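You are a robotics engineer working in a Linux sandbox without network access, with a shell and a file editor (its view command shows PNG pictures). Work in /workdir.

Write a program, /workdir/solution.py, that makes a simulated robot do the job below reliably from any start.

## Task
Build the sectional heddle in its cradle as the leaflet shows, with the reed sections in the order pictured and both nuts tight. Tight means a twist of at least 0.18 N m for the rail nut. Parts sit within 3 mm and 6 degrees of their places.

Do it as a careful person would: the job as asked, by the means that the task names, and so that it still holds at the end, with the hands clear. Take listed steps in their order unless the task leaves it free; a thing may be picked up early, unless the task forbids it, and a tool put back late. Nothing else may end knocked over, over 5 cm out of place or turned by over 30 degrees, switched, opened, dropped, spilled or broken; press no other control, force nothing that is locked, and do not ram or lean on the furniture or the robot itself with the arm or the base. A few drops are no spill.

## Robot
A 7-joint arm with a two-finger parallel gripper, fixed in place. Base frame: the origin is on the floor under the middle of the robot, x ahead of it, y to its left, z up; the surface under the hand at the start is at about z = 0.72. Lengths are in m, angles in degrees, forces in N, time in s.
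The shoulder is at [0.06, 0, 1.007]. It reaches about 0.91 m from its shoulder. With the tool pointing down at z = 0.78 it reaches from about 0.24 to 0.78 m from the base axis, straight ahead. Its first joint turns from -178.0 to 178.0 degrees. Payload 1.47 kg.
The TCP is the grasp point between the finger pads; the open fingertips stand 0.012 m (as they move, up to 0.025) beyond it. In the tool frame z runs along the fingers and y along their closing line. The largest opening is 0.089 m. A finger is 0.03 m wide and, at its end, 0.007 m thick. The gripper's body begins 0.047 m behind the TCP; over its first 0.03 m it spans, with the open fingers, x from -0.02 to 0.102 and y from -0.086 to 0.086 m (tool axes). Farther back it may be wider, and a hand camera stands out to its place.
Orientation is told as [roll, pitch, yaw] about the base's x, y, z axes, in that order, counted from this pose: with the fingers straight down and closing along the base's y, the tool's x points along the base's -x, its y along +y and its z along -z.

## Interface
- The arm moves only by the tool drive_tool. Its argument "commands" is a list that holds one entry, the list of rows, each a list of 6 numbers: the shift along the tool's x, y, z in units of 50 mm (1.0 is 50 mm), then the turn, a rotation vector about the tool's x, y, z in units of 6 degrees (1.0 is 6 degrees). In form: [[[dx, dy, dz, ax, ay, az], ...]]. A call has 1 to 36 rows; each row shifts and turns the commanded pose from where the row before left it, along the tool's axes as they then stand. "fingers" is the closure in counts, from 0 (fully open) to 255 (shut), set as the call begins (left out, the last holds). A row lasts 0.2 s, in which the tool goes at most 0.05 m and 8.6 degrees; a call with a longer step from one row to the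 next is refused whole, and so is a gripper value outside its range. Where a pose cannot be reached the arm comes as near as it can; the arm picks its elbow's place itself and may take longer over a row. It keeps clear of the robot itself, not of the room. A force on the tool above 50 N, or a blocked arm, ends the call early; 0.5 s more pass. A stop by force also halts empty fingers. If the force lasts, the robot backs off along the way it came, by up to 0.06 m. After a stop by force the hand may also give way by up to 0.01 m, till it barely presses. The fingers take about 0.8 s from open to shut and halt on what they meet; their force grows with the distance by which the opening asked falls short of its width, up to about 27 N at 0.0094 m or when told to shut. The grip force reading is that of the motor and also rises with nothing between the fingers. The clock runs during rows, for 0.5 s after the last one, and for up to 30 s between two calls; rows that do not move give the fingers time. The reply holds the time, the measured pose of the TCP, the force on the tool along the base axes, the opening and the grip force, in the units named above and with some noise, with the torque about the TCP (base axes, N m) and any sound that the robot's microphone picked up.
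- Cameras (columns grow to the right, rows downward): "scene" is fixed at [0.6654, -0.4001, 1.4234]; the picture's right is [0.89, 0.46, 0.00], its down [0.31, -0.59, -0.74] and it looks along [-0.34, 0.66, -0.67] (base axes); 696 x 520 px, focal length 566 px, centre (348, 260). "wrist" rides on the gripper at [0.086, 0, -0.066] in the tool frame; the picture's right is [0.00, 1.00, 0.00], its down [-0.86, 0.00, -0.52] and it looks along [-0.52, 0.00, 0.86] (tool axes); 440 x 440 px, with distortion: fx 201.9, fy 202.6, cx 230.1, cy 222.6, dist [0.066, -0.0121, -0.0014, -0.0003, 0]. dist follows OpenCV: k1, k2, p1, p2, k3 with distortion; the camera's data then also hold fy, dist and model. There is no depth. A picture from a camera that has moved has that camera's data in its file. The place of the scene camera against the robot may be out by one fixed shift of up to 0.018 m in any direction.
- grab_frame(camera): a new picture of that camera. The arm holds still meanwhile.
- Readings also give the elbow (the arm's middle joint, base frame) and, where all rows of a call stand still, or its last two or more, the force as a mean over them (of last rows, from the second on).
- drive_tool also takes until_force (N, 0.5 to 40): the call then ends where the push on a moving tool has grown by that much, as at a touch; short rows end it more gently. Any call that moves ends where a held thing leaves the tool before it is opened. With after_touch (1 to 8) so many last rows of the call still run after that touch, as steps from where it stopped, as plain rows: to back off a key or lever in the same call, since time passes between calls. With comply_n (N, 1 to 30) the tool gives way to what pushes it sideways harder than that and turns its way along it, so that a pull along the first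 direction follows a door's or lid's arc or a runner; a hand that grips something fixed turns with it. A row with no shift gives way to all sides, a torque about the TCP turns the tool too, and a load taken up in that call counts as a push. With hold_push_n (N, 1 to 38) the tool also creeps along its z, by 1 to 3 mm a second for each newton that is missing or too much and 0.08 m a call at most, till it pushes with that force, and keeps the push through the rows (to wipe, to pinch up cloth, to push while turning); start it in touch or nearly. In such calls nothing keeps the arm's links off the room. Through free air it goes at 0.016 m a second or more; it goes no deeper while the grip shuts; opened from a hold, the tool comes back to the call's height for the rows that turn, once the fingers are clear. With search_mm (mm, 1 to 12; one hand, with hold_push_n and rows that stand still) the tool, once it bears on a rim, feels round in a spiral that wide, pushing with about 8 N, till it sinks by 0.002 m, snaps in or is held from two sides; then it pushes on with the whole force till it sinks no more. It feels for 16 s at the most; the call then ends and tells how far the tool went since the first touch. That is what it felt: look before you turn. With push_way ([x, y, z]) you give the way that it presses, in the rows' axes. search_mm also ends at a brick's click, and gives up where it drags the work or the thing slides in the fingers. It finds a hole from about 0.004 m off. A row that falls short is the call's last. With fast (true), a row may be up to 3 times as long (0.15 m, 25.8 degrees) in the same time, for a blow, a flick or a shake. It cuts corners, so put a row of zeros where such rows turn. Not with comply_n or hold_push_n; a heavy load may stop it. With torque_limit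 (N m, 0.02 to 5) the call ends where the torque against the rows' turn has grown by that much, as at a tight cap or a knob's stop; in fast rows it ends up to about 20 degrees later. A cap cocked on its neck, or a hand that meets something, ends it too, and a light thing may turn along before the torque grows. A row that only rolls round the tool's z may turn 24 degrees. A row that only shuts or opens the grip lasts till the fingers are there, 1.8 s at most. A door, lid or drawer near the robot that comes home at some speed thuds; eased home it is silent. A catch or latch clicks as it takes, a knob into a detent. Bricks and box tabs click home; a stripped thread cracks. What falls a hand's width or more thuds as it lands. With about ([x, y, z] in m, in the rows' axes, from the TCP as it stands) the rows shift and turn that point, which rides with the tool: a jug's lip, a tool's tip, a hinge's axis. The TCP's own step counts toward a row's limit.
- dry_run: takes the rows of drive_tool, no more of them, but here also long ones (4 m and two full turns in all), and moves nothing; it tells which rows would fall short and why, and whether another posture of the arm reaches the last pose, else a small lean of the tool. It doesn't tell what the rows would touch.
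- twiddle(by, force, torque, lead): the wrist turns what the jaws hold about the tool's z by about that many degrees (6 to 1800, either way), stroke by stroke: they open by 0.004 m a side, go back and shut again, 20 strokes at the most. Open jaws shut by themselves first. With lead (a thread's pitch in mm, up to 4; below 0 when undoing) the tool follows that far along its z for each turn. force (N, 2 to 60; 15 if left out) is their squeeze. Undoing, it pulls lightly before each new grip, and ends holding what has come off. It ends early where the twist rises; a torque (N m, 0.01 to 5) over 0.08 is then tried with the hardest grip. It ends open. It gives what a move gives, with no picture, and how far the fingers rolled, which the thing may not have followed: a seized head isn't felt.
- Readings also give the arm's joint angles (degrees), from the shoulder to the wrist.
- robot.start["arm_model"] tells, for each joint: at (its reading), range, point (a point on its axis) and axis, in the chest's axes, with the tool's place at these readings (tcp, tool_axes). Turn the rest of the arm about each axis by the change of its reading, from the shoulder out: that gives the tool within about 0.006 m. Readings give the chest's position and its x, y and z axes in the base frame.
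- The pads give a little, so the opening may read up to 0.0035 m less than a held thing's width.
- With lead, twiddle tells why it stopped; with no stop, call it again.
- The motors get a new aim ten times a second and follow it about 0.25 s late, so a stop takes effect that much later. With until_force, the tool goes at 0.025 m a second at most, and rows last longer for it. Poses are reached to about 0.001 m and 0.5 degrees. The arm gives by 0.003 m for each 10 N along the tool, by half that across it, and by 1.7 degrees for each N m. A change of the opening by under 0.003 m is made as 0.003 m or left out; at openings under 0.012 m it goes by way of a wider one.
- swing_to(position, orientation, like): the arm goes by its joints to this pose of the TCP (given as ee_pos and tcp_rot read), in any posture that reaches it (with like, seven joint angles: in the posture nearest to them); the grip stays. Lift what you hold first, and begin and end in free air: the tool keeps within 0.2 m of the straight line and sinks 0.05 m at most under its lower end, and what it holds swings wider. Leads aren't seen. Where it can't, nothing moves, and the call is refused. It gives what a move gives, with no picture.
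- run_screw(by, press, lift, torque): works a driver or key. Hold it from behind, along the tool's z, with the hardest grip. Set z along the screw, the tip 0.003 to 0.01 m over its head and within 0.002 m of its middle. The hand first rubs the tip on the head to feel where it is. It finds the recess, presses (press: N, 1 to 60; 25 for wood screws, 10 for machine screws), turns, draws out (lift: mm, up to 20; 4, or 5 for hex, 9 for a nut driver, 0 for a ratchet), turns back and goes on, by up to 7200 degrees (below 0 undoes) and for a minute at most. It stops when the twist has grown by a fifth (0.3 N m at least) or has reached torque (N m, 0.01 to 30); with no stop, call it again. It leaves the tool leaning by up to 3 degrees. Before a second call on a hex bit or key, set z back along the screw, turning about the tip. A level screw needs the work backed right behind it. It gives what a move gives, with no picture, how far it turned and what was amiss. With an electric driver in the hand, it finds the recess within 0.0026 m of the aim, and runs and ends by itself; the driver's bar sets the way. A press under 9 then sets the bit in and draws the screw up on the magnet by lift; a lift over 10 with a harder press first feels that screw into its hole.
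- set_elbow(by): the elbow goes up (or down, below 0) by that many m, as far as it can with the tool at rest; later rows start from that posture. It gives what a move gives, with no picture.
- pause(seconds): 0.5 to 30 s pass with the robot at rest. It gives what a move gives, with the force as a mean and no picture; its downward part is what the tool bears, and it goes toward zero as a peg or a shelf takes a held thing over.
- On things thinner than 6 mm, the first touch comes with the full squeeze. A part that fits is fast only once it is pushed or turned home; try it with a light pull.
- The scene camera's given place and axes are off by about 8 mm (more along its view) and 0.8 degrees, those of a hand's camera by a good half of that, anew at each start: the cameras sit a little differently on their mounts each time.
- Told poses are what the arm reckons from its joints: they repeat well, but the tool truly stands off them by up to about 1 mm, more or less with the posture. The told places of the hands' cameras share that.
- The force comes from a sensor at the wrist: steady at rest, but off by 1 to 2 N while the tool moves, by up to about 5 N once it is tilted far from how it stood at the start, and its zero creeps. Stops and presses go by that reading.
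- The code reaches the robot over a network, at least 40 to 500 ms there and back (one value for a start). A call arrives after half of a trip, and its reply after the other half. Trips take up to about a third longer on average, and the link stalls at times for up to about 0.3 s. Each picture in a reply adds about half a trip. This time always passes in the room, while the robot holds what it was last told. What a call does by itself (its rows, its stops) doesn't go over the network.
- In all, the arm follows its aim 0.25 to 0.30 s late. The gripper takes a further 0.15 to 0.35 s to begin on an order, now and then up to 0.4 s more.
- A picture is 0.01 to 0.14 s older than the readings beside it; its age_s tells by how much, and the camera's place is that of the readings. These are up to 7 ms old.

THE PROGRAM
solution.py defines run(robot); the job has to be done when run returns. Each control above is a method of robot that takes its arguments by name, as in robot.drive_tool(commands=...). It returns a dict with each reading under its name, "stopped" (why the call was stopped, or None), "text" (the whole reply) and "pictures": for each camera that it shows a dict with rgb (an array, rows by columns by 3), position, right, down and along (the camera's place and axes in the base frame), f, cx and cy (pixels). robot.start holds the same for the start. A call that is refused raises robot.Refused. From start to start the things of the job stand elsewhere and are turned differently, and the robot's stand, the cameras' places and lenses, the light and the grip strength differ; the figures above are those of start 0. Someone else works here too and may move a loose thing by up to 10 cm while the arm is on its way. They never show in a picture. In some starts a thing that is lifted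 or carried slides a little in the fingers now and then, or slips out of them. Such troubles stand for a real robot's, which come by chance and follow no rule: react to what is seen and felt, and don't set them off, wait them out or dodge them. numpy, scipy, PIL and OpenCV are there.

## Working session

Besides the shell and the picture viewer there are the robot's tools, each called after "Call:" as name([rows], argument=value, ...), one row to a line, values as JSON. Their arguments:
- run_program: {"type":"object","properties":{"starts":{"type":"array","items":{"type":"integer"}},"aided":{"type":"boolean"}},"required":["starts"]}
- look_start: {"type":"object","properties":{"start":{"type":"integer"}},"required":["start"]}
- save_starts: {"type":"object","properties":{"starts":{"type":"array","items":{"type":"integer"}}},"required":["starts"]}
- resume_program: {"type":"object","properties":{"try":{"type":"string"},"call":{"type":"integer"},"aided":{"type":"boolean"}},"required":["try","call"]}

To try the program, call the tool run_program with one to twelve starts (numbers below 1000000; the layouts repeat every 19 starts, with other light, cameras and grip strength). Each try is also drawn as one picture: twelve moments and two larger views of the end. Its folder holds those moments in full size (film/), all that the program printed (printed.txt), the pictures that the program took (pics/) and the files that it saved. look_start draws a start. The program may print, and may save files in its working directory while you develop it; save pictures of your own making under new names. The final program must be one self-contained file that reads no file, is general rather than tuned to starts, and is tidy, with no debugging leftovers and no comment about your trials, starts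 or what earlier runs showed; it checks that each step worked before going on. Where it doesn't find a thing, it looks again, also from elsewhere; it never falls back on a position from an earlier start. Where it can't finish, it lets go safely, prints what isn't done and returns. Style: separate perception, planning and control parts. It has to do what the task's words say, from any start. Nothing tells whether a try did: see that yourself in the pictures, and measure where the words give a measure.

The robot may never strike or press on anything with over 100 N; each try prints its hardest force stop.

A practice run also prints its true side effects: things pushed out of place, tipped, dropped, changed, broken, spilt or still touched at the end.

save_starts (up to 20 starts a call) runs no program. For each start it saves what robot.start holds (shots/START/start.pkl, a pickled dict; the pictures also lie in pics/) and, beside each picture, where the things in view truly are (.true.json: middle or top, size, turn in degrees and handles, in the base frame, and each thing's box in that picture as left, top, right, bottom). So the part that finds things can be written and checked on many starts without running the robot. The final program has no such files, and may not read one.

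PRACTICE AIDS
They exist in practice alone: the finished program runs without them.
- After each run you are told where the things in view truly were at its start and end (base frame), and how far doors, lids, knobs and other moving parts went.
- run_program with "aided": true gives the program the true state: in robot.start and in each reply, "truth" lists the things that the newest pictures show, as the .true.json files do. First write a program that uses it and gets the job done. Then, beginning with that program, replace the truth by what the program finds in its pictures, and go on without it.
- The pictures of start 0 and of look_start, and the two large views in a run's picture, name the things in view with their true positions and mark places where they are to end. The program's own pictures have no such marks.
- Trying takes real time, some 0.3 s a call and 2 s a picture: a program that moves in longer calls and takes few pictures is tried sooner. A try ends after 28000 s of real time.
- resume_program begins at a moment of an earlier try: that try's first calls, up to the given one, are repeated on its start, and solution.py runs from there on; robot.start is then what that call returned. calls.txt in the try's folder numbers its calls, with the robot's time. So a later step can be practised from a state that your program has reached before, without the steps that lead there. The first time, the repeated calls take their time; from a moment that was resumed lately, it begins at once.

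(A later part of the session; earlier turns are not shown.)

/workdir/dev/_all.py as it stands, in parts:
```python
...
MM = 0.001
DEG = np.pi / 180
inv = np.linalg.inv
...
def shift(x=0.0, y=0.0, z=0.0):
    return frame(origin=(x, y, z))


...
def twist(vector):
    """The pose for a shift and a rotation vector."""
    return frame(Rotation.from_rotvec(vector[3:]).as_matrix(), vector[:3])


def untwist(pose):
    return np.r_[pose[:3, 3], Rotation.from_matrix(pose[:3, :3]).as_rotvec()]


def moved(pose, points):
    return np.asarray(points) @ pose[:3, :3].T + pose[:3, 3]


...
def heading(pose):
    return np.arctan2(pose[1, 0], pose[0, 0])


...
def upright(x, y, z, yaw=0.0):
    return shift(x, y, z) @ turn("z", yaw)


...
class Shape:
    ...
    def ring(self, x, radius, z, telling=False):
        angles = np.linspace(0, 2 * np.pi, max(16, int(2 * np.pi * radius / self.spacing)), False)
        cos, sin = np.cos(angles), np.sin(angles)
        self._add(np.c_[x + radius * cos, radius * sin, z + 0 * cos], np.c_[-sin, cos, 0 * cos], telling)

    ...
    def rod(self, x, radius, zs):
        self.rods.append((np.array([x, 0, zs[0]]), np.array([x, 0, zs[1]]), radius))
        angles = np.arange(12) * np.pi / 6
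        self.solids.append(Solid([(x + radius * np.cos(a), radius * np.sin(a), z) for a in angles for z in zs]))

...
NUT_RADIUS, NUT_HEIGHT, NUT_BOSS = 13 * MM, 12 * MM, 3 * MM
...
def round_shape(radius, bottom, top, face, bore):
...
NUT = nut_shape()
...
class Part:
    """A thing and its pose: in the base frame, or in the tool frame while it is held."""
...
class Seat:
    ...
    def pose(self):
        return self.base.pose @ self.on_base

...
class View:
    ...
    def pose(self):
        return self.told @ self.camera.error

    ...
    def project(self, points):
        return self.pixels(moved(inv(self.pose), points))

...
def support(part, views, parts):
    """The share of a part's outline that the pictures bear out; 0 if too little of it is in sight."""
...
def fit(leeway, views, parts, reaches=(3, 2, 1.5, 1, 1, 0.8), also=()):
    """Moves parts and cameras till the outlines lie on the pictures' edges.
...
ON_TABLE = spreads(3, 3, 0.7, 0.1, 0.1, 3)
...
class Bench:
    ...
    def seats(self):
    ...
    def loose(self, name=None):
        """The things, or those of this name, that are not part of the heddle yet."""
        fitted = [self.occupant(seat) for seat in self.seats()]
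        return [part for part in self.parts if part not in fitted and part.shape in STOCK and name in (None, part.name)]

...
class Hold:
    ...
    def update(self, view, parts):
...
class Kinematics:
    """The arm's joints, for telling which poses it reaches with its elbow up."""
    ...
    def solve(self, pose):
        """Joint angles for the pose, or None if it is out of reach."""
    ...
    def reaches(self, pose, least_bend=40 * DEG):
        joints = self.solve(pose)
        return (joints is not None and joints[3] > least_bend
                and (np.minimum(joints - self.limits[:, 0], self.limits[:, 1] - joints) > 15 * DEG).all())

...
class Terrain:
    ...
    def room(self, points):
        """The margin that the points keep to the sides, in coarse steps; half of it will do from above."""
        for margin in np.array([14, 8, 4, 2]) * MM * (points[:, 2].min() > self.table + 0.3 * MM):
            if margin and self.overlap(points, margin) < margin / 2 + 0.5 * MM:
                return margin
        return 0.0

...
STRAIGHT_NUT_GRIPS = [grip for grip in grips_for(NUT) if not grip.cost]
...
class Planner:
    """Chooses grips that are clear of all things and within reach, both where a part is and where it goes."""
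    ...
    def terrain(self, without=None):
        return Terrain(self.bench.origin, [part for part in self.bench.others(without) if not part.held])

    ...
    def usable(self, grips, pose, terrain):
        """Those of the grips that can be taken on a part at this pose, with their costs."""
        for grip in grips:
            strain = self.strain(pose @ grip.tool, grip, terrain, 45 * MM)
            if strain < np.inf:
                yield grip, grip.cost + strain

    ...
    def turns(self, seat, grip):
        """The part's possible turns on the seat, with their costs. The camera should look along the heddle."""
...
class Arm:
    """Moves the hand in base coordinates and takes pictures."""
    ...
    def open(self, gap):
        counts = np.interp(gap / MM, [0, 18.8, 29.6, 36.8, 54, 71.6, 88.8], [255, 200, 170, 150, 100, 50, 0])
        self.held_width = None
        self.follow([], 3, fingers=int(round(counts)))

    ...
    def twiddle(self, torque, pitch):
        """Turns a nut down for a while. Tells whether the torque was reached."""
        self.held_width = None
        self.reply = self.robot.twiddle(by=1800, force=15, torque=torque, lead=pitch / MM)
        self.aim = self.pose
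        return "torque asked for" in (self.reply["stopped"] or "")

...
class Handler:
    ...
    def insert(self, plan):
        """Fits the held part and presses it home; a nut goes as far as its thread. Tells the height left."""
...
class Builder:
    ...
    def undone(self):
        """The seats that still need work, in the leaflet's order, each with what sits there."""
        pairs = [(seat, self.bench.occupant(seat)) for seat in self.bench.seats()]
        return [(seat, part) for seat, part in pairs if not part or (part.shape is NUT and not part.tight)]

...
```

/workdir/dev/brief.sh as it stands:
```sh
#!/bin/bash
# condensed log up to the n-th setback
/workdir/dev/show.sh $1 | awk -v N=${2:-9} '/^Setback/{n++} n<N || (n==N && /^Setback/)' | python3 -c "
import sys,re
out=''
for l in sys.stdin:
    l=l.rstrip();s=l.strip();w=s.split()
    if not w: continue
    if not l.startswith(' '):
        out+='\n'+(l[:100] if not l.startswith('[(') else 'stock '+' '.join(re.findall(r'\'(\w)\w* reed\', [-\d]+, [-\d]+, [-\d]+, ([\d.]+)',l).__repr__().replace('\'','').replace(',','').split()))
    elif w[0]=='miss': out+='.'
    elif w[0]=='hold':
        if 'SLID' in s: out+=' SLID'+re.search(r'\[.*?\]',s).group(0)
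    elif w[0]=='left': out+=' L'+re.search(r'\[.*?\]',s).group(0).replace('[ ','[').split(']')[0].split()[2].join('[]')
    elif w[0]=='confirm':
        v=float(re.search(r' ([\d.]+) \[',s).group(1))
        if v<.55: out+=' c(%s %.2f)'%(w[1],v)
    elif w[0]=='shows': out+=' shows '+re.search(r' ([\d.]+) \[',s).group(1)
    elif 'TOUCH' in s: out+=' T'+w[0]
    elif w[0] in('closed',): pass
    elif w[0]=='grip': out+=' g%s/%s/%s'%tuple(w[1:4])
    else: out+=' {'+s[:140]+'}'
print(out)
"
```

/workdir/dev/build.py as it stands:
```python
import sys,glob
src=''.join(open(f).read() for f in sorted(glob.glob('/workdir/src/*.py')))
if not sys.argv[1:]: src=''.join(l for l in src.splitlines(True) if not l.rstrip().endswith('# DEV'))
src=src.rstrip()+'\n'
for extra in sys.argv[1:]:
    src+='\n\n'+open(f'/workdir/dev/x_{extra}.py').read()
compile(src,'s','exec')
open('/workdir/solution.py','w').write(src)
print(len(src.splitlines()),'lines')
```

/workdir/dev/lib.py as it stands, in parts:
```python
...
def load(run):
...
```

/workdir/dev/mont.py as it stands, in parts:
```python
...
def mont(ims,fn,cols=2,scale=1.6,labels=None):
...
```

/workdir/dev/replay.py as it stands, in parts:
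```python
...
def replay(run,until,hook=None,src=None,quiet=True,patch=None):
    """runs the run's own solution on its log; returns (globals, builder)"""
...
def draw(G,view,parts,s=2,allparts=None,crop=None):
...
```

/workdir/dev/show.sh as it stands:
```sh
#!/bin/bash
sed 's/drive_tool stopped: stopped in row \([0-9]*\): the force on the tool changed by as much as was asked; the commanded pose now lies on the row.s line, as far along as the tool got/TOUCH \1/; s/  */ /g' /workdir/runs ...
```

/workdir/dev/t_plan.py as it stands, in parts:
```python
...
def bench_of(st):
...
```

View /workdir/v/a.png

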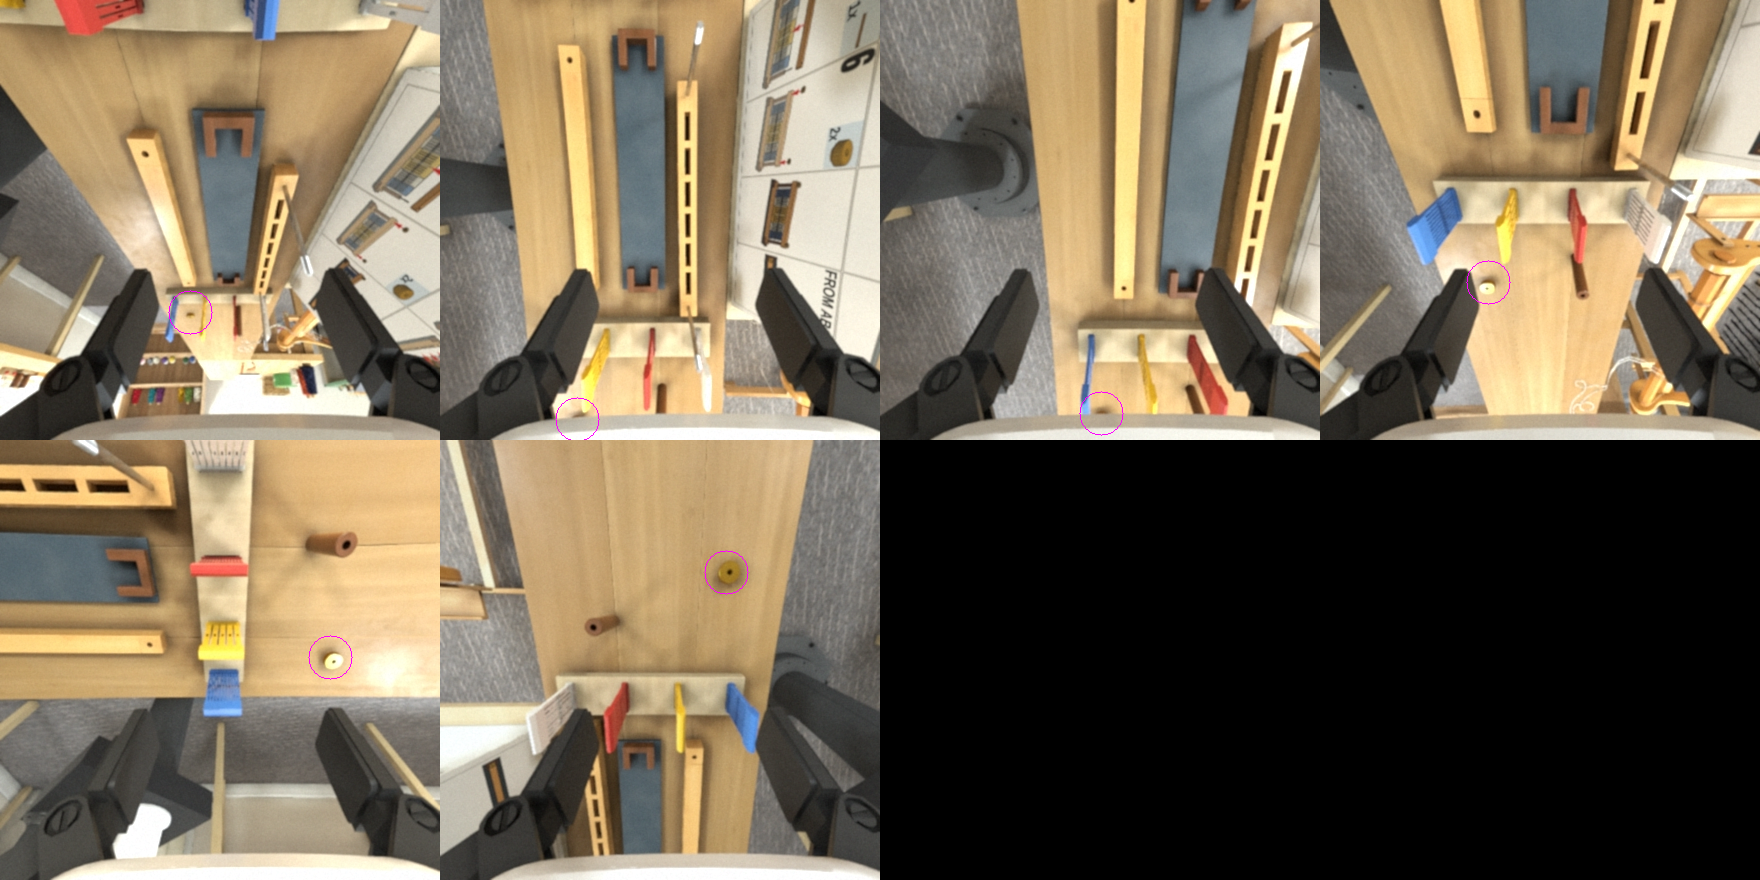

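```bash
cd /workdir/dev && cat > /tmp/v3.py <<'E'
import sys; sys.path.insert(0,'/workdir/dev')
from t_plan import *
b=bench_of(8);k=Kinematics(pickle.load(open(f'/workdir/shots/8/start.pkl','rb')));pl=Planner(k,b)
for i in range(11):
    seat=b.seats()[i];part=b.loose(seat.name)[0] if i<10 else b.loose('nut')[0];part.pose=seat.pose
nut=b.loose('nut')[0]
for xy in (120,-85),(121,-84),(122,-83):
    nut.pose=b.origin@shift(xy[0]*MM,xy[1]*MM)
    t=pl.terrain(nut)
    print(xy,[(round(heading(g.tool)/DEG),round(c,1)) for g,c in pl.usable(STRAIGHT_NUT_GRIPS,nut.pose,t)])
print([(round(heading(g.tool)/DEG),t.room(moved(nut.pose@g.tool,g.cloud)),k.reaches(nut.pose@g.tool)) for g in STRAIGHT_NUT_GRIPS])
# boss
arm,L,V=load('015_start20')
arm.hand_camera.error=twist(np.array([-2.63,1.21,7.06,-0.05,-0.27,0.38])*U)
c=upright(.382,.481,.72,-45*DEG)
views=[V[324],V[327],V[331]]
def nshape(boss,r):
    shape = round_shape(12.7 * MM, boss, NUT_HEIGHT, 12.5 * MM, 2.8 * MM)
    shape.rod(0, r, (0, boss));shape.ring(0, r, 0);shape.ring(0, 2.8 * MM, 0);return shape
for boss in 2,3,4,5,6:
  row=[]
  for r in 6,6.5,7,7.5,8:
    s=nshape(boss*MM,r*MM);p=Part('n',s,c@shift(-.36,-.09)@s.flip);fit({p:ON_TABLE},views,[]);row.append((round(support(p,views,[]),2),round((p.pose@s.flip)[2,3]*1000-720,1)))
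  print(boss,row)
p=Part('n',NUT,c@shift(-.36,-.09)@NUT.flip);fit({p:ON_TABLE},views,[])
ims=[]
for v in views:
    x,y=v.project(p.pose[:3,3][None])[0].astype(int);ims+=[draw(v,[p],8,crop=(x-35,y-35,x+35,y+35))]
mont(ims,'/workdir/v/a.png',3,1)
E
python3 /tmp/v3.py
```

```text
(120, -85) [(-150, np.float64(3.0)), (-90, np.float64(1.5)), (-75, np.float64(3.0)), (-60, np.float64(1.5)), (-45, np.float64(1.5)), (-30, np.float64(3.0)), (30, np.float64(3.0))]
(121, -84) [(-150, np.float64(3.0)), (-90, np.float64(1.5)), (-75, np.float64(3.0)), (-60, np.float64(1.5)), (-45, np.float64(1.5)), (-30, np.float64(3.0)), (30, np.float64(3.0))]
(122, -83) [(-150, np.float64(3.0)), (-90, np.float64(3.0)), (-75, np.float64(3.0)), (-60, np.float64(3.0)), (-45, np.float64(1.5)), (-30, np.float64(3.0)), (30, np.float64(3.0))]
[(180, 0.0, np.True_), (-165, 0.0, np.True_), (-150, np.float64(0.004), np.True_), (-135, np.float64(0.008), np.False_), (-120, np.float64(0.004), np.False_), (-105, np.float64(0.004), np.False_), (-90, np.float64(0.004), np.True_), (-75, np.float64(0.004), np.True_), (-60, np.float64(0.004), np.True_), (-45, np.float64(0.008), np.True_), (-30, np.float64(0.004), np.True_), (-15, 0.0, np.True_), (0, 0.0, np.True_), (15, 0.0, np.True_), (30, np.float64(0.004), np.True_), (45, 0.0, np.True_), (60, 0.0, np.True_), (75, 0.0, np.True_), (90, 0.0, np.True_), (105, 0.0, np.True_), (120, 0.0, np.True_), (135, 0.0, np.True_), (150, 0.0, np.True_), (165, 0.0, np.True_)]
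2 [(np.float64(0.26), np.float64(0.1)), (np.float64(0.28), np.float64(-0.2)), (np.float64(0.28), np.float64(-0.2)), (np.float64(0.31), np.float64(-0.3)), (np.float64(0.3), np.float64(-0.1))]
3 [(np.float64(0.29), np.float64(0.1)), (np.float64(0.29), np.float64(-0.1)), (np.float64(0.28), np.float64(-0.0)), (np.float64(0.3), np.float64(-0.1)), (np.float64(0.31), np.float64(-0.0))]
4 [(np.float64(0.29), np.float64(-0.1)), (np.float64(0.28), np.float64(-0.2)), (np.float64(0.32), np.float64(-0.1)), (np.float64(0.27), np.float64(0.1)), (np.float64(0.31), np.float64(-0.0))]
5 [(np.float64(0.27), np.float64(-0.1)), (np.float64(0.3), np.float64(-0.3)), (np.float64(0.28), np.float64(-0.1)), (np.float64(0.31), np.float64(-0.0)), (np.float64(0.31), np.float64(-0.0))]
6 [(np.float64(0.28), np.float64(0.0)), (np.float64(0.32), np.float64(-0.1)), (np.float64(0.3), np.float64(-0.2)), (np.float64(0.29), np.float64(-0.0)), (np.float64(0.31), np.float64(-0.1))]
```

View /workdir/v/a.png

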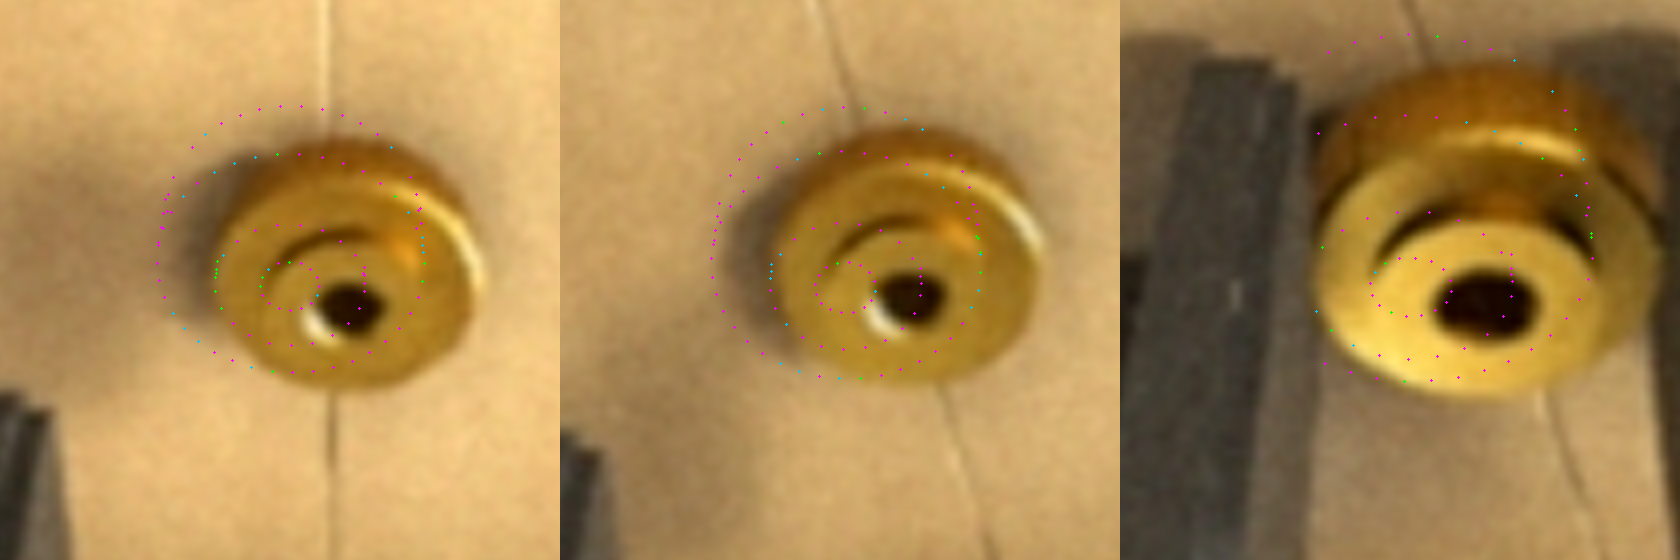

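```bash
cd /workdir/dev && sed -i 's/shift(-.36,-.09)/shift(-.3585,-.085)/g' /tmp/v3.py && python3 /tmp/v3.py | tail -5 | sed 's/np.float64//g'; cat replay.py t_rp.py
```

```text
2 [((0.52), (0.3)), ((0.57), (0.2)), ((0.63), (-0.2)), ((0.54), (-0.1)), ((0.52), (0.3))]
3 [((0.56), (0.7)), ((0.63), (0.6)), ((0.67), (0.4)), ((0.72), (0.4)), ((0.63), (0.7))]
4 [((0.59), (0.3)), ((0.62), (0.3)), ((0.68), (0.3)), ((0.73), (0.3)), ((0.72), (0.3))]
5 [((0.45), (-0.1)), ((0.51), (-0.2)), ((0.62), (-0.3)), ((0.66), (-0.2)), ((0.62), (-0.2))]
6 [((0.27), (0.0)), ((0.4), (0.1)), ((0.53), (-0.1)), ((0.61), (-0.2)), ((0.38), (0.4))]
import pickle,sys,io,contextlib,copy,numpy as np,cv2,os
class Stop(BaseException): pass
class Replay:
    class Refused(Exception): pass
    def __init__(s,L,until,hook=None): s.L=L;s.i=0;s.start=L[0][2];s.until=until;s.log=[0];s.hook=hook
    def __getattr__(s,name):
        def call(**k):
            if s.hook: s.hook(s.i)
            s.i+=1;s.log.append(0)
            if s.i>s.until or s.i>=len(s.L): raise Stop
            n,kk,r=s.L[s.i]
            assert n==name,(s.i,n,name)
            if isinstance(r,str): raise s.Refused(r)
            return r
        return call
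def replay(run,until,hook=None,src=None,quiet=True,patch=None):
    """runs the run's own solution on its log; returns (globals, builder)"""
    code=open(src or f'/workdir/runs/{run}/solution.py').read().split('import pickle as _pk')[0]
    G={'__name__':'sol'};exec(compile(code,src or f'/workdir/runs/{run}/solution.py','exec'),G)
    np.set_printoptions(precision=2,suppress=True,linewidth=220)
    L=pickle.load(open(f'/workdir/runs/{run}/log.pkl','rb'))
    r=Replay(L,until);G['REC']=r
    if patch: patch(G)
    b=G['Builder'](r)
    look=b.arm.look;b.views={}
    def look2(*a,**k):
        v=look(*a,**k);b.views[r.i]=v;return v
    b.arm.look=look2
    r.hook=(lambda i:hook(i,b,G)) if hook else None
    try:
        with contextlib.redirect_stdout(io.StringIO() if quiet else sys.stdout): b.build()
    except Stop: pass
    return G,b
def draw(G,view,parts,s=2,allparts=None,crop=None):
    im=cv2.resize(view.rgb,None,fx=s,fy=s,interpolation=cv2.INTER_CUBIC)
    for p in parts:
        for o in G['outlines'](p,[view],allparts or parts):
            px,n,_=o.drawn();off,c=o.measure(1.)
            for q,f,k,w in zip(px,off,c,o.weights):
                col=(0,255,0) if abs(f)<.5 and k>2 else (0,200,255) if abs(f)<1 and k>2 else (255,0,255)
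                cv2.circle(im,tuple(((q+.5)*s-.5).round().astype(int).tolist()),2 if s>5 else 1 if s>2 else 0,col,-1)
    if crop is not None: im=im[crop[1]*s:crop[3]*s,crop[0]*s:crop[2]*s]
    return im
from replay import *
run=sys.argv[1];crop=[int(a) for a in sys.argv[2].split(',')];idx=[int(a) for a in sys.argv[3:]];ims=[]
L=pickle.load(open(f"/workdir/runs/{run}/log.pkl","rb"));idx=[next(j for j in range(i,len(L)) if L[j][0]=="grab_frame") for i in idx];del L
s=max(1,min(int(1500/min(len(idx),4)/(crop[2]-crop[0])),int(1100/(crop[3]-crop[1]))))
def hook(i,b,G):
    if i in idx:
        ims.append(draw(G,b.views[i],b.bench.parts,s,crop=crop))
        if b.handler and b.handler.hold: print(i,b.handler.hold.part.name,G["untwist"](b.handler.hold.part.pose@G['TOOL_DOWN'])/G['spreads'](1,1,1,1,1,1),file=sys.stderr)
replay(run,max(idx),hook)
while len(ims)>4 and len(ims)%4: ims.append(ims[0]*0)
cv2.imwrite('/workdir/v/v.png',np.vstack([np.hstack(ims[k:k+4]) for k in range(0,len(ims),4)])[...,::-1])
```

```bash
cd /workdir/dev && cat > /tmp/v4.py <<'E'
import sys; sys.path.insert(0,'/workdir/dev')
from replay import *
G,b=replay('015_start27',358)
globals().update({k:v for k,v in G.items() if k[0]!='_'})
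for p in b.bench.parts: print(p.name,untwist(inv(b.bench.origin)@p.pose)/U)
nut=b.bench.loose('nut')[0];pl=b.planner;t=pl.terrain(nut);seat=b.undone()[0][0]
us=list(pl.usable(STRAIGHT_NUT_GRIPS,nut.pose,t));print(len(us))
for g,c in us[:1]:
    for turned,_ in pl.turns(seat,g):
        there=seat.pose@turned@g.tool;print(there[2,1],t.room(moved(there,g.cloud)),pl.kinematics.reaches(there),pl.kinematics.solve(there)/DEG)
E
python3 /tmp/v4.py
```

```text
cradle [ 1.79  0.03 -0.66 -0.05  0.06 -0.05]
studded rail [-0.03  0.21  7.37 -0.11  0.07  0.4 ]
grooved rail [  2.37   0.33 111.38  -0.11   0.07   0.36]
blue reed [115.82  -0.29  18.24  -0.05   0.05  -0.12]
white reed [-67.94   0.02  18.45  -0.08   0.07  -0.02]
yellow reed [23.49 -0.39 18.34 -0.07  0.06 -0.14]
blue reed [-113.37    0.57   18.52   -0.1     0.07   -0.12]
red reed [-263.81  -59.42    2.38    0.01   -0.01   -0.57]
red reed [264.09  15.     3.05  -0.02   0.01  -0.21]
yellow reed [-22.29  -0.09  18.39  -0.08   0.06  -0.12]
rack [264.07 -22.15   0.36   0.03   0.02  -0.11]
rack [-264.04  -21.93   -0.35   -0.07    0.06    0.01]
post [-152.82   -0.49   33.57   -0.11    0.07    0.1 ]
post [154.77   0.27  33.18  -0.11   0.07   0.22]
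nut [121.72 -85.06  -0.7   -0.06   0.05 -15.05]
nut [-151.6    -0.6   133.57   -0.11    0.07    0.36]
white reed [69.43 -0.25 18.29 -0.07  0.05 -0.  ]
leaflet [ -0.   145.52   0.     0.    -0.    -0.  ]
peg [-368.45   30.64   -0.66    0.03    0.     -0.12]
peg [370.8   29.83   0.43  -0.01   0.05  -0.06]
14
-0.00369633257167151 0.0 True [ -30.63    5.6     0.    125.33    0.22   49.42 -121.28]
0.0015012788355915033 0.0 False [ -30.63    5.6     0.    125.33    0.22   49.42 -166.29]
0.005819461461868701 0.0 True [-30.63   5.61   0.   125.32   0.22  49.42 148.71]
0.006728682489490774 0.0 True [-30.63   5.62   0.   125.31   0.22  49.42 103.71]
0.003696332571671511 0.0 True [-30.63   5.62   0.   125.31   0.22  49.42  58.71]
-0.0015012788355915033 0.0 True [-30.62   5.62   0.   125.31   0.22  49.42  13.72]
-0.005819461461868701 0.0 True [-30.62   5.61   0.   125.31   0.22  49.42 -31.28]
-0.006728682489490774 0.0 True [-30.62   5.61   0.   125.32   0.22  49.42 -76.28]
```

```bash
cd /workdir && python3 - <<'E'
import pickle
s=pickle.load(open('/workdir/shots/0/start.pkl','rb'))
open('/workdir/dev/x_res.py','w').write('''_MODEL=%r
_run0=run
class _Res:
    def __init__(s,robot):
        s._r=robot;s.Refused=robot.Refused
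        s.start=dict(robot.pause(seconds=0.5));s.start['arm_model']=_MODEL;s.start['pictures']=robot.grab_frame(camera='scene')['pictures']
    def __getattr__(s,n): return getattr(s._r,n)
def run(robot): _run0(_Res(robot))
'''%s['arm_model'])
E
cat > dev/x_tw.py <<'E'
def run(robot):
    arm=Arm(robot)
    def yaw():
        r=robot.grab_frame(camera='wrist');t=[x for x in r.get('truth',[]) if 'nut' in x['name'] and x['centre'][2]>.8]
        return [(x['yaw'],x['centre'][2]) for x in t]
    print(yaw())
    for step,n,lim in [(3,8,None)]*2+[(3,15,l) for l in (.15,.18,.2,.22,.24,.26,.2)]+[(8,8,None)]*4+[(3,15,l) for l in (.18,.2,.22,.24,.26)]+[(8,8,.2),(8,8,.22),(8,8,.24)]:
        a=robot.drive_tool(commands=[[[0]*6]*5],fingers=255)
        o={'torque_limit':lim} if lim else {}
        r=robot.drive_tool(commands=[[[0,0,0,0,0,step/6]]*n],**o)
        r2=robot.pause(seconds=1)
        d=(a['tcp_rot'][2]-r['tcp_rot'][2]+180)%360-180
        robot.drive_tool(commands=[[[0]*6]*3],fingers=150)
        k=int(abs(d)/8)+1
        robot.drive_tool(commands=[[[0,0,0,0,0,-d/6/k]]*k])
        print(step,n,lim,'turned %.1f'%d,'tz',a['ft_torque'][2],r['ft_torque'][2],r2['ft_torque'][2],a['grip_force'],(r['stopped'] or '')[:60],yaw())
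E
python3 dev/build.py tw rec res
```

```text
2018 lines
```

Call:
resume_program(try="015_start35", call=321, aided=true)

```text
start 35: the program ran to its end; ended at 872 s after 129 calls; force stops 0; side effects: none; picture: runs/016_start35/film.png
truly, at the start (base frame, m): studded rail middle [0.542, 0.447, 0.789], turned -46.0 degrees; blue reed section middle [0.276, 0.608, 0.775], turned -45.0 degrees; white reed section middle [0.703, 0.287, 0.775], turned -45.0 degrees; yellow reed section middle [0.17, 0.502, 0.775], turned -45.0 degrees; yellow reed section middle [0.597, 0.181, 0.775], turned -45.0 degrees; white reed section middle [0.329, 0.661, 0.775], turned -45.0 degrees; blue reed section middle [0.544, 0.127, 0.775], turned -45.0 degrees; end post middle [0.212, 0.693, 0.759], turned -45.0 degrees; end post middle [0.735, 0.17, 0.759], turned -45.0 degrees; grooved rail middle [0.402, 0.303, 0.731], turned 128.0 degrees; rail nut middle [0.287, 0.737, 0.726], turned 24.0 degrees; rail nut middle [0.642, 0.056, 0.726], turned -114.0 degrees; red reed section middle [0.223, 0.555, 0.775], turned -45.0 degrees; heddle cradle middle [0.452, 0.41, 0.73], turned -45.0 degrees
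truly, at the end (base frame, m): studded rail middle [0.452, 0.411, 0.797], turned -45.0 degrees; blue reed section middle [0.37, 0.492, 0.791], turned -45.0 degrees; white reed section middle [0.501, 0.362, 0.791], turned -45.0 degrees; yellow reed section middle [0.435, 0.427, 0.791], turned -45.0 degrees; yellow reed section middle [0.468, 0.394, 0.791], turned -45.0 degrees; white reed section middle [0.403, 0.459, 0.791], turned -45.0 degrees; blue reed section middle [0.533, 0.329, 0.791], turned -45.0 degrees; end post middle [0.343, 0.519, 0.793], turned -45.0 degrees; end post middle [0.56, 0.301, 0.793], turned -45.0 degrees; grooved rail middle [0.452, 0.41, 0.843], turned 135.0 degrees; rail nut middle [0.343, 0.519, 0.86], turned 74.0 degrees; rail nut middle [0.642, 0.056, 0.726], turned -114.0 degrees; red reed section middle [0.223, 0.555, 0.775], turned -45.0 degrees; heddle cradle middle [0.452, 0.41, 0.73], turned -45.0 degrees; sectional heddle leaflet middle [0.625, 0.583, 0.853], turned -45.0 degrees; red reed section middle [0.65, 0.234, 0.775], turned -45.0 degrees

cpu 0.40304939399999995 calls 128
```

```bash
cd /workdir && cat runs/016_start35/out.txt
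```

```text
[(-173.0, 0.86)]
3 8 None turned 24.2 tz 0.01 0.02 0.0 21.8  [(163.0, 0.86)]
3 8 None turned 24.2 tz -0.02 0.02 0.01 22.1  [(139.0, 0.86)]
3 15 0.15 turned 34.4 tz 0.01 -0.02 0.0 21.8  [(105.0, 0.86)]
3 15 0.18 turned 34.2 tz 0.0 0.11 0.05 21.9  [(82.0, 0.86)]
3 15 0.2 turned 33.9 tz 0.03 0.07 0.04 22.5  [(79.0, 0.86)]
3 15 0.22 turned 34.1 tz 0.0 0.09 0.08 21.7  [(78.0, 0.86)]
3 15 0.24 turned 34.1 tz 0.0 0.08 0.07 22.1  [(78.0, 0.86)]
3 15 0.26 turned 34.0 tz 0.0 0.09 0.05 21.5  [(77.0, 0.86)]
3 15 0.2 turned 33.8 tz 0.0 0.09 0.07 21.7  [(77.0, 0.86)]
8 8 None turned 33.7 tz 0.0 0.07 0.06 21.9  [(77.0, 0.86)]
8 8 None turned 33.6 tz 0.0 0.05 0.01 21.4  [(77.0, 0.86)]
8 8 None turned 33.8 tz 0.01 0.05 0.0 22.0  [(77.0, 0.86)]
8 8 None turned 33.6 tz 0.0 0.02 -0.02 21.9  [(76.0, 0.86)]
   [81] drive_tool stopped: stopped in row 5: the torque grew by the amount asked; the commanded pose is now the measured one F=[0.2, 0.0, 0.1]
3 15 0.18 turned 11.5 tz -0.01 -0.1 -0.06 21.8 stopped in row 5: the torque grew by the amount asked; the c [(76.0, 0.86)]
3 15 0.2 turned 33.5 tz 0.0 0.07 0.06 22.0  [(76.0, 0.86)]
3 15 0.22 turned 33.3 tz 0.0 0.06 0.03 22.3  [(76.0, 0.86)]
3 15 0.24 turned 33.1 tz -0.02 0.08 0.08 21.9  [(75.0, 0.86)]
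3 15 0.26 turned 32.7 tz -0.03 0.1 0.07 21.9  [(75.0, 0.86)]
8 8 0.2 turned 32.4 tz -0.02 0.06 0.06 21.8  [(75.0, 0.86)]
8 8 0.22 turned 32.0 tz -0.01 0.1 0.08 22.2  [(74.0, 0.86)]
8 8 0.24 turned 32.2 tz -0.02 0.09 0.06 21.7  [(74.0, 0.86)]
```

```bash
cd /workdir && cat > dev/x_tw.py <<'E'
def run(robot):
    def yaw():
        r=robot.grab_frame(camera='wrist');t=[x for x in r.get('truth',[]) if 'nut' in x['name'] and x['centre'][2]>.8]
        return [x['yaw'] for x in t]
    robot.drive_tool(commands=[[[0,0,0,0,0,-3]]*10])
    print(yaw())
    def stroke(step,n,lim):
        a=robot.drive_tool(commands=[[[0]*6]*5],fingers=255)
        o={'torque_limit':lim} if lim else {}
        r=robot.drive_tool(commands=[[[0,0,0,0,0,step/6]]*n],**o)
        d=(a['tcp_rot'][2]-r['tcp_rot'][2]+180)%360-180
        robot.drive_tool(commands=[[[0]*6]*3],fingers=150)
        k=int(abs(d)/20)+1
        robot.drive_tool(commands=[[[0,0,0,0,0,-d/6/k]]*k])
        print(step,n,lim,'turned %.1f'%d,'tz',a['ft_torque'][2],r['ft_torque'][2],a['grip_force'],(r['stopped'] or '')[:30],yaw(),r['ee_pos'])
    stroke(6,12,.1)
    for l in (.06,.08,.1,.12,.14,.16,.17,.18,.19,.2,.21,.22): stroke(2,30,l)
    for l in (.16,.18,.2,.22,.24): stroke(8,10,l)
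    for l in (.18,.2,.22,.24): stroke(20,5,l)
    for f,t in (60,.2),(60,.26),(15,.2),(15,.26),(60,.26):
        r=robot.twiddle(by=200,force=f,torque=t,lead=1);print(f,t,r['fingers rolled'],r['strokes'],yaw(),r['ee_pos'])
E
python3 dev/build.py tw rec res
```

```text
2023 lines
```

Call:
resume_program(try="015_start35", call=321, aided=true)

```text
start 35: the program ran to its end; ended at 986 s after 124 calls; force stops 0; side effects: none; picture: runs/017_start35/film.png
truly, at the start (base frame, m): studded rail middle [0.542, 0.447, 0.789], turned -46.0 degrees; blue reed section middle [0.276, 0.608, 0.775], turned -45.0 degrees; white reed section middle [0.703, 0.287, 0.775], turned -45.0 degrees; yellow reed section middle [0.17, 0.502, 0.775], turned -45.0 degrees; yellow reed section middle [0.597, 0.181, 0.775], turned -45.0 degrees; white reed section middle [0.329, 0.661, 0.775], turned -45.0 degrees; blue reed section middle [0.544, 0.127, 0.775], turned -45.0 degrees; end post middle [0.212, 0.693, 0.759], turned -45.0 degrees; end post middle [0.735, 0.17, 0.759], turned -45.0 degrees; grooved rail middle [0.402, 0.303, 0.731], turned 128.0 degrees; rail nut middle [0.287, 0.737, 0.726], turned 24.0 degrees; rail nut middle [0.642, 0.056, 0.726], turned -114.0 degrees; red reed section middle [0.223, 0.555, 0.775], turned -45.0 degrees; heddle cradle middle [0.452, 0.41, 0.73], turned -45.0 degrees
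truly, at the end (base frame, m): studded rail middle [0.452, 0.41, 0.797], turned -45.0 degrees; blue reed section middle [0.371, 0.492, 0.791], turned -45.0 degrees; white reed section middle [0.501, 0.362, 0.791], turned -45.0 degrees; yellow reed section middle [0.436, 0.427, 0.791], turned -45.0 degrees; yellow reed section middle [0.468, 0.394, 0.791], turned -45.0 degrees; white reed section middle [0.403, 0.459, 0.791], turned -45.0 degrees; blue reed section middle [0.533, 0.329, 0.791], turned -45.0 degrees; end post middle [0.344, 0.519, 0.793], turned -45.0 degrees; end post middle [0.561, 0.301, 0.793], turned -45.0 degrees; grooved rail middle [0.452, 0.41, 0.843], turned 135.0 degrees; rail nut middle [0.343, 0.519, 0.86], turned 71.0 degrees; rail nut middle [0.642, 0.056, 0.726], turned -114.0 degrees; red reed section middle [0.223, 0.555, 0.775], turned -45.0 degrees; heddle cradle middle [0.452, 0.41, 0.73], turned -45.0 degrees; sectional heddle leaflet middle [0.625, 0.583, 0.853], turned -45.0 degrees; red reed section middle [0.65, 0.234, 0.775], turned -45.0 degrees

cpu 0.550503497 calls 123
```

```bash
cd /workdir && cat runs/017_start35/out.txt | grep -v "drive_tool stopped"
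```

```text
[-173.0]
6 12 0.1 turned 72.0 tz 0.01 -0.01 22.2  [115.0] [0.3439, 0.5191, 0.8818]
2 30 0.06 turned 17.4 tz 0.0 0.01 22.2 stopped in row 10: the torque  [98.0] [0.3443, 0.5193, 0.8821]
2 30 0.08 turned 10.4 tz 0.02 -0.03 22.1 stopped in row 6: the torque g [88.0] [0.3443, 0.5194, 0.8821]
2 30 0.1 turned 6.9 tz -0.07 -0.09 22.1 stopped in row 4: the torque g [81.0] [0.3442, 0.5195, 0.8823]
2 30 0.12 turned 1.9 tz 0.02 -0.13 21.7 stopped in row 3: the torque g [82.0] [0.3442, 0.5196, 0.8825]
2 30 0.14 turned 2.4 tz 0.04 -0.11 22.7 stopped in row 3: the torque g [83.0] [0.3443, 0.5196, 0.8824]
2 30 0.16 turned 59.8 tz -0.01 0.08 22.0  [78.0] [0.3446, 0.5192, 0.8822]
2 30 0.17 turned 10.1 tz 0.03 -0.09 21.7 stopped in row 6: the torque g [78.0] [0.3443, 0.5194, 0.882]
2 30 0.18 turned 12.1 tz 0.02 -0.06 22.0 stopped in row 7: the torque g [78.0] [0.3436, 0.5189, 0.8823]
2 30 0.19 turned 59.7 tz -0.03 0.14 21.7  [77.0] [0.3438, 0.5193, 0.8825]
2 30 0.2 turned 59.9 tz 0.04 0.15 21.7  [76.0] [0.344, 0.5191, 0.8818]
2 30 0.21 turned 59.6 tz -0.05 0.19 22.1  [75.0] [0.3436, 0.5193, 0.8823]
2 30 0.22 turned 59.7 tz -0.03 0.18 21.7  [74.0] [0.3434, 0.5191, 0.8822]
8 10 0.16 turned 12.1 tz 0.0 -0.13 21.6 stopped in row 3: the torque g [74.0] [0.3436, 0.5186, 0.8825]
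8 10 0.18 turned 15.6 tz 0.02 -0.11 22.3 stopped in row 3: the torque g [74.0] [0.3435, 0.5188, 0.8827]
8 10 0.2 turned 79.7 tz 0.02 0.11 21.2  [74.0] [0.3435, 0.5191, 0.8827]
8 10 0.22 turned 80.0 tz 0.02 0.08 22.2  [74.0] [0.3434, 0.519, 0.8826]
8 10 0.24 turned 79.8 tz -0.07 0.09 21.9  [73.0] [0.3438, 0.519, 0.8821]
20 5 0.18 turned 16.9 tz 0.0 -0.13 22.3 stopped in row 3: the torque g [77.0] [0.3435, 0.5188, 0.8824]
20 5 0.2 turned 99.9 tz -0.07 0.08 21.9  [75.0] [0.3435, 0.5191, 0.8825]
20 5 0.22 turned 99.9 tz -0.04 0.07 22.1  [75.0] [0.3437, 0.5189, 0.882]
20 5 0.24 turned 100.0 tz -0.05 0.08 21.6  [75.0] [0.3433, 0.519, 0.8821]
60 0.2 200.0 3 [74.0] [0.3437, 0.5189, 0.8826]
60 0.26 200.0 3 [74.0] [0.3424, 0.5192, 0.8824]
   [117] twiddle stopped: the twist at the wrist rose to the torque asked for F=[-0.1, 0.0, 0.2]
15 0.2 127.0 5 [73.0] [0.3416, 0.5185, 0.882]
15 0.26 200.0 3 [72.0] [0.3421, 0.5187, 0.8815]
60 0.26 200.0 3 [71.0] [0.3414, 0.5191, 0.8809]
```

```bash
cd /workdir && python3 - <<'E'
import pickle,glob,numpy as np
seen={}
for f in sorted(glob.glob('/workdir/runs/*/log.pkl')):
    s=int(f.split('start')[1].split('/')[0])
    if s in seen: continue
    try: L=pickle.load(open(f,'rb'))
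    except Exception: continue
    g=[r['grip_force'] for n,k,r in L if isinstance(r,dict) and r.get('grip_force',0)>15 and abs(r['finger_gap']-.026)<.002]
    if g: seen[s]=round(float(np.median(g)),1)
print(seen,sorted(seen.values()))
E
for s in 22 25 29 30; do echo "=== $s"; dev/brief.sh 015_start$s 3 | grep -v '^stock\|^leaflet\|^survey' | sed 's/ c(studded 0.00)//g; s/ {elbow[^}]*}//g; s/ {twiddle[^}]*}//g; s/ {nut at[^}]*}//g' | cut -c1-420; done
```

```text
=== 22

studded rail 63.0 30 g3/0/0.0.. L[4.94] T[48] L[-0.14] shows 0.79
blue reed 115.7 53 g-180/180/0.0... L[7.42] T[74] L[-0.02] shows 0.63
white reed 162.1 79 g180/180/0.0... L[6.35] T[99] L[0.42] shows 0.7
yellow reed 203.5 104 g180/180/0.0.. L[6.84] T[122] L[0.03] shows 0.78
yellow reed 243.5 127 g179/180/0.0.... L[9.37] T[149] L[9.21] T[151] L[9.15] T[153] L[8.96]
Setback: the yellow reed does not go home.
155 c(cradle 0.49) SLID[0. 0. 8.25] c(cradle 0.47). c(cradle 0.42). c(cradle 0.45). c(cradle 0.45). c(cradle 0.53). c(cradle 0.46). T[171] L[15.29] c(cradle 0.47). T[175] L[15.2] c(cradle 0.52). c(cradle 0.50). T[181] L[14.91] c(cradle 0.53). c(cradle 0.49). L[7.39] T[189] L[0.14] c(yellow 0.39) c(red 0.49)
yellow reed 386.6 218 g180/180/0.0.. L[6.97] T[236] L[-0.05] shows 0.72
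white reed 438.4 241 g-180/180/0.0 SLID[ 0.75 -0.75 6. ].... L[7.78] T[263] L[-0.98] shows 0.65
blue reed 482.1 268 g180/180/0.0... L[6.82] T[288] L[-0.64] shows 0.66
post 524.9 293 g-180/180/8.0. L[104.78] T[309] L[0.41] shows 0.51
post 567.2 314 g180/180/0.0. L[105.48] T[330] L[26.66] T[332] L[0.52] shows 0.66
grooved rail 611.5 337 g174/180/0.0.. L[27.29] T[355] L[-0.17] shows 0.91
nut 649.9 360 g-180/180/0.0
Setback: the part is not in the fingers.
366 c(nut 0.05) c(red 0.52)
nut 725.9 395 g135/180/0.0. T[409] L[11.36].. L[5.14] T[417] L[4.73] {[425] twiddle stopped: the twist at the wrist rose to the torque asked for F=[-0.3, 0.5, -1.0]} shows 0.65
nut 928.0 430 g0/0/0.0.. L[5.25] T[448] L[4.97] {[456] twiddle stopped: the twist at the wrist rose to the torque asked for F=[-0.1, 0.4, -0.8]} shows 0.78 shows 0.69 shows 0.41 shows 0.47 shows 0.46 shows 0.41 shows 0.35 shows 0.43 shows 0.98 shows 1.0 shows 1.0 shows 0.8 shows 0.88
Fitted, but not borne out at the end: blue reed, yellow reed, white reed.
=== 25

studded rail 62.0 30 g1/0/0.0.. L[5.3] T[48] L[-0.1] shows 0.93
blue reed 113.6 53 g-179/180/0.0..... L[8.1] T[77] L[-0.23] shows 0.7
white reed 162.6 82 g-180/180/0.0.. L[6.86] T[100] L[-0.13] shows 0.88
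yellow reed 201.8 105 g-180/180/0.0...... L[6.78] T[131] L[0.06] shows 0.85
yellow reed 249.0 136 g179/180/0.0.. L[7.33] T[154] L[-0.26] shows 0.84
white reed 289.1 159 g180/180/0.0 SLID[-1.5 0. 4.5] {[168] drive_tool stopped: stopped in row 10: the held thing left the tool; the commanded pose is now the measured one F=[-0.7, -0.2, -0.2]}
Setback: the part is not in the fingers.
169
white reed 364.7 196
Setback: no way was found to bring the white reed to its place.
196 c(white 0.22)
white reed 436.2 227
Setback: no way was found to bring the white reed to its place.
=== 29

studded rail 58.4 29 g1/0/0.0...... L[4.73] T[55] L[-0.14] shows 0.95
blue reed 116.0 60 g-179/180/0.0..... T[82] L[14.91]. T[86] L[15.23].. T[92] L[15.16]... L[6.98] T[102] L[0.56] shows 0.74
white reed 178.7 107 g176/180/0.0 c(white 0.41)
Setback: the white reed is not where it was.
110
white reed 241.3 136 g180/180/0.0.. L[6.72] T[154] L[0.06] shows 0.88
yellow reed 289.5 159 g180/180/0.0... L[6.96] T[179] L[-0.06] shows 0.91
yellow reed 329.4 184 g180/180/0.0 SLID[ 0. -0.75 5.25].. SLID[ 2.25 -0.75 -0.75]...... T[213] L[18.29].. T[219] L[18.87]...... SLID[1.5 0. 3. ] L[2.2] T[235] L[1.84] shows 0.87
white reed 397.6 240 g-180/180/0.0.. L[7.] T[258] L[-0.23] shows 0.92
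blue reed 435.8 263 g180/180/0.0..... L[7.15] T[288] L[-0.29] shows 0.9
post 481.6 293 g180/180/8.0. L[105.15] T[309] L[-0.17] shows 0.8
post 521.9 314 g180/180/0.0. L[104.66] T[330] L[-0.01] shows 0.83
grooved rail 562.1 335 g-175/180/0.0. L[28.18] T[351] L[-0.02] shows 0.92
nut 597.4 356 g-180/180/0.0. T[371] L[5.82] T[373] L[5.96] {[384] twiddle stopped: the twist at the wrist rose to the torque asked for F=[-0.4, 0.6, 0.9]} shows 0.95
nut 902.6 389 g165/180/0.0.. L[5.33] T[407] L[5.56] {[415] twiddle stopped: the twist at the wrist rose to the torque asked for F=[-0.2, 0.8, 0.8]} shows 0.93 shows 0.92 shows 0.57 shows 0.66 shows 0.58 shows 0.68 shows 0.66 shows 0.69 shows 1.0 shows 0.98 shows 0.99 shows 0.99 shows 0.95
The heddle is built and tight.
=== 30

studded rail 57.0 29 g2/0/0.0..... L[4.93] T[53] L[0.58] shows 0.9
blue reed 110.9 58 g-179/180/0.0 {[67] drive_tool stopped: stopped in row 9: the held thing left the tool; the commanded pose is now the measured one F=[0.4, 0.1, -0.3]}
Setback: the part is not in the fingers.
68 c(red 0.51)
blue reed 189.4 97
righting [ 210.82 -62.08 6.94 -0.68 -120.5 -124.9 ] g180/180/0.0... L[7.55] T[118] L[-0.33] shows 0.65
white reed 261.9 123 g-180/180/0.0.. L[7.66] T[141] L[0.61] shows 0.66
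yellow reed 297.9 146 g180/180/0.0.. L[7.46] T[164] L[-0.3] shows 0.77
yellow reed 334.6 169 g179/180/0.0.. L[7.32] T[188] L[-0.41] shows 0.82
white reed 373.5 193 g-180/180/0.0.. L[6.39] T[211] L[0.59] shows 0.68
blue reed 410.5 216
righting [ 210.82 -62.08 6.94 -0.68 -120.5 -124.9 ]
Setback: no way was found to bring the blue reed to its place.
216
blue reed 467.3 245
righting [ 210.87 -61.71 6.42 -0.84 -120.47 -125.07]
Setback: no way was found to bring the blue reed to its place.Traceback (most recent call last):
  File "<stdin>", line 8, in <module>
ValueError: not enough values to unpack (expected 3, got 2)
```

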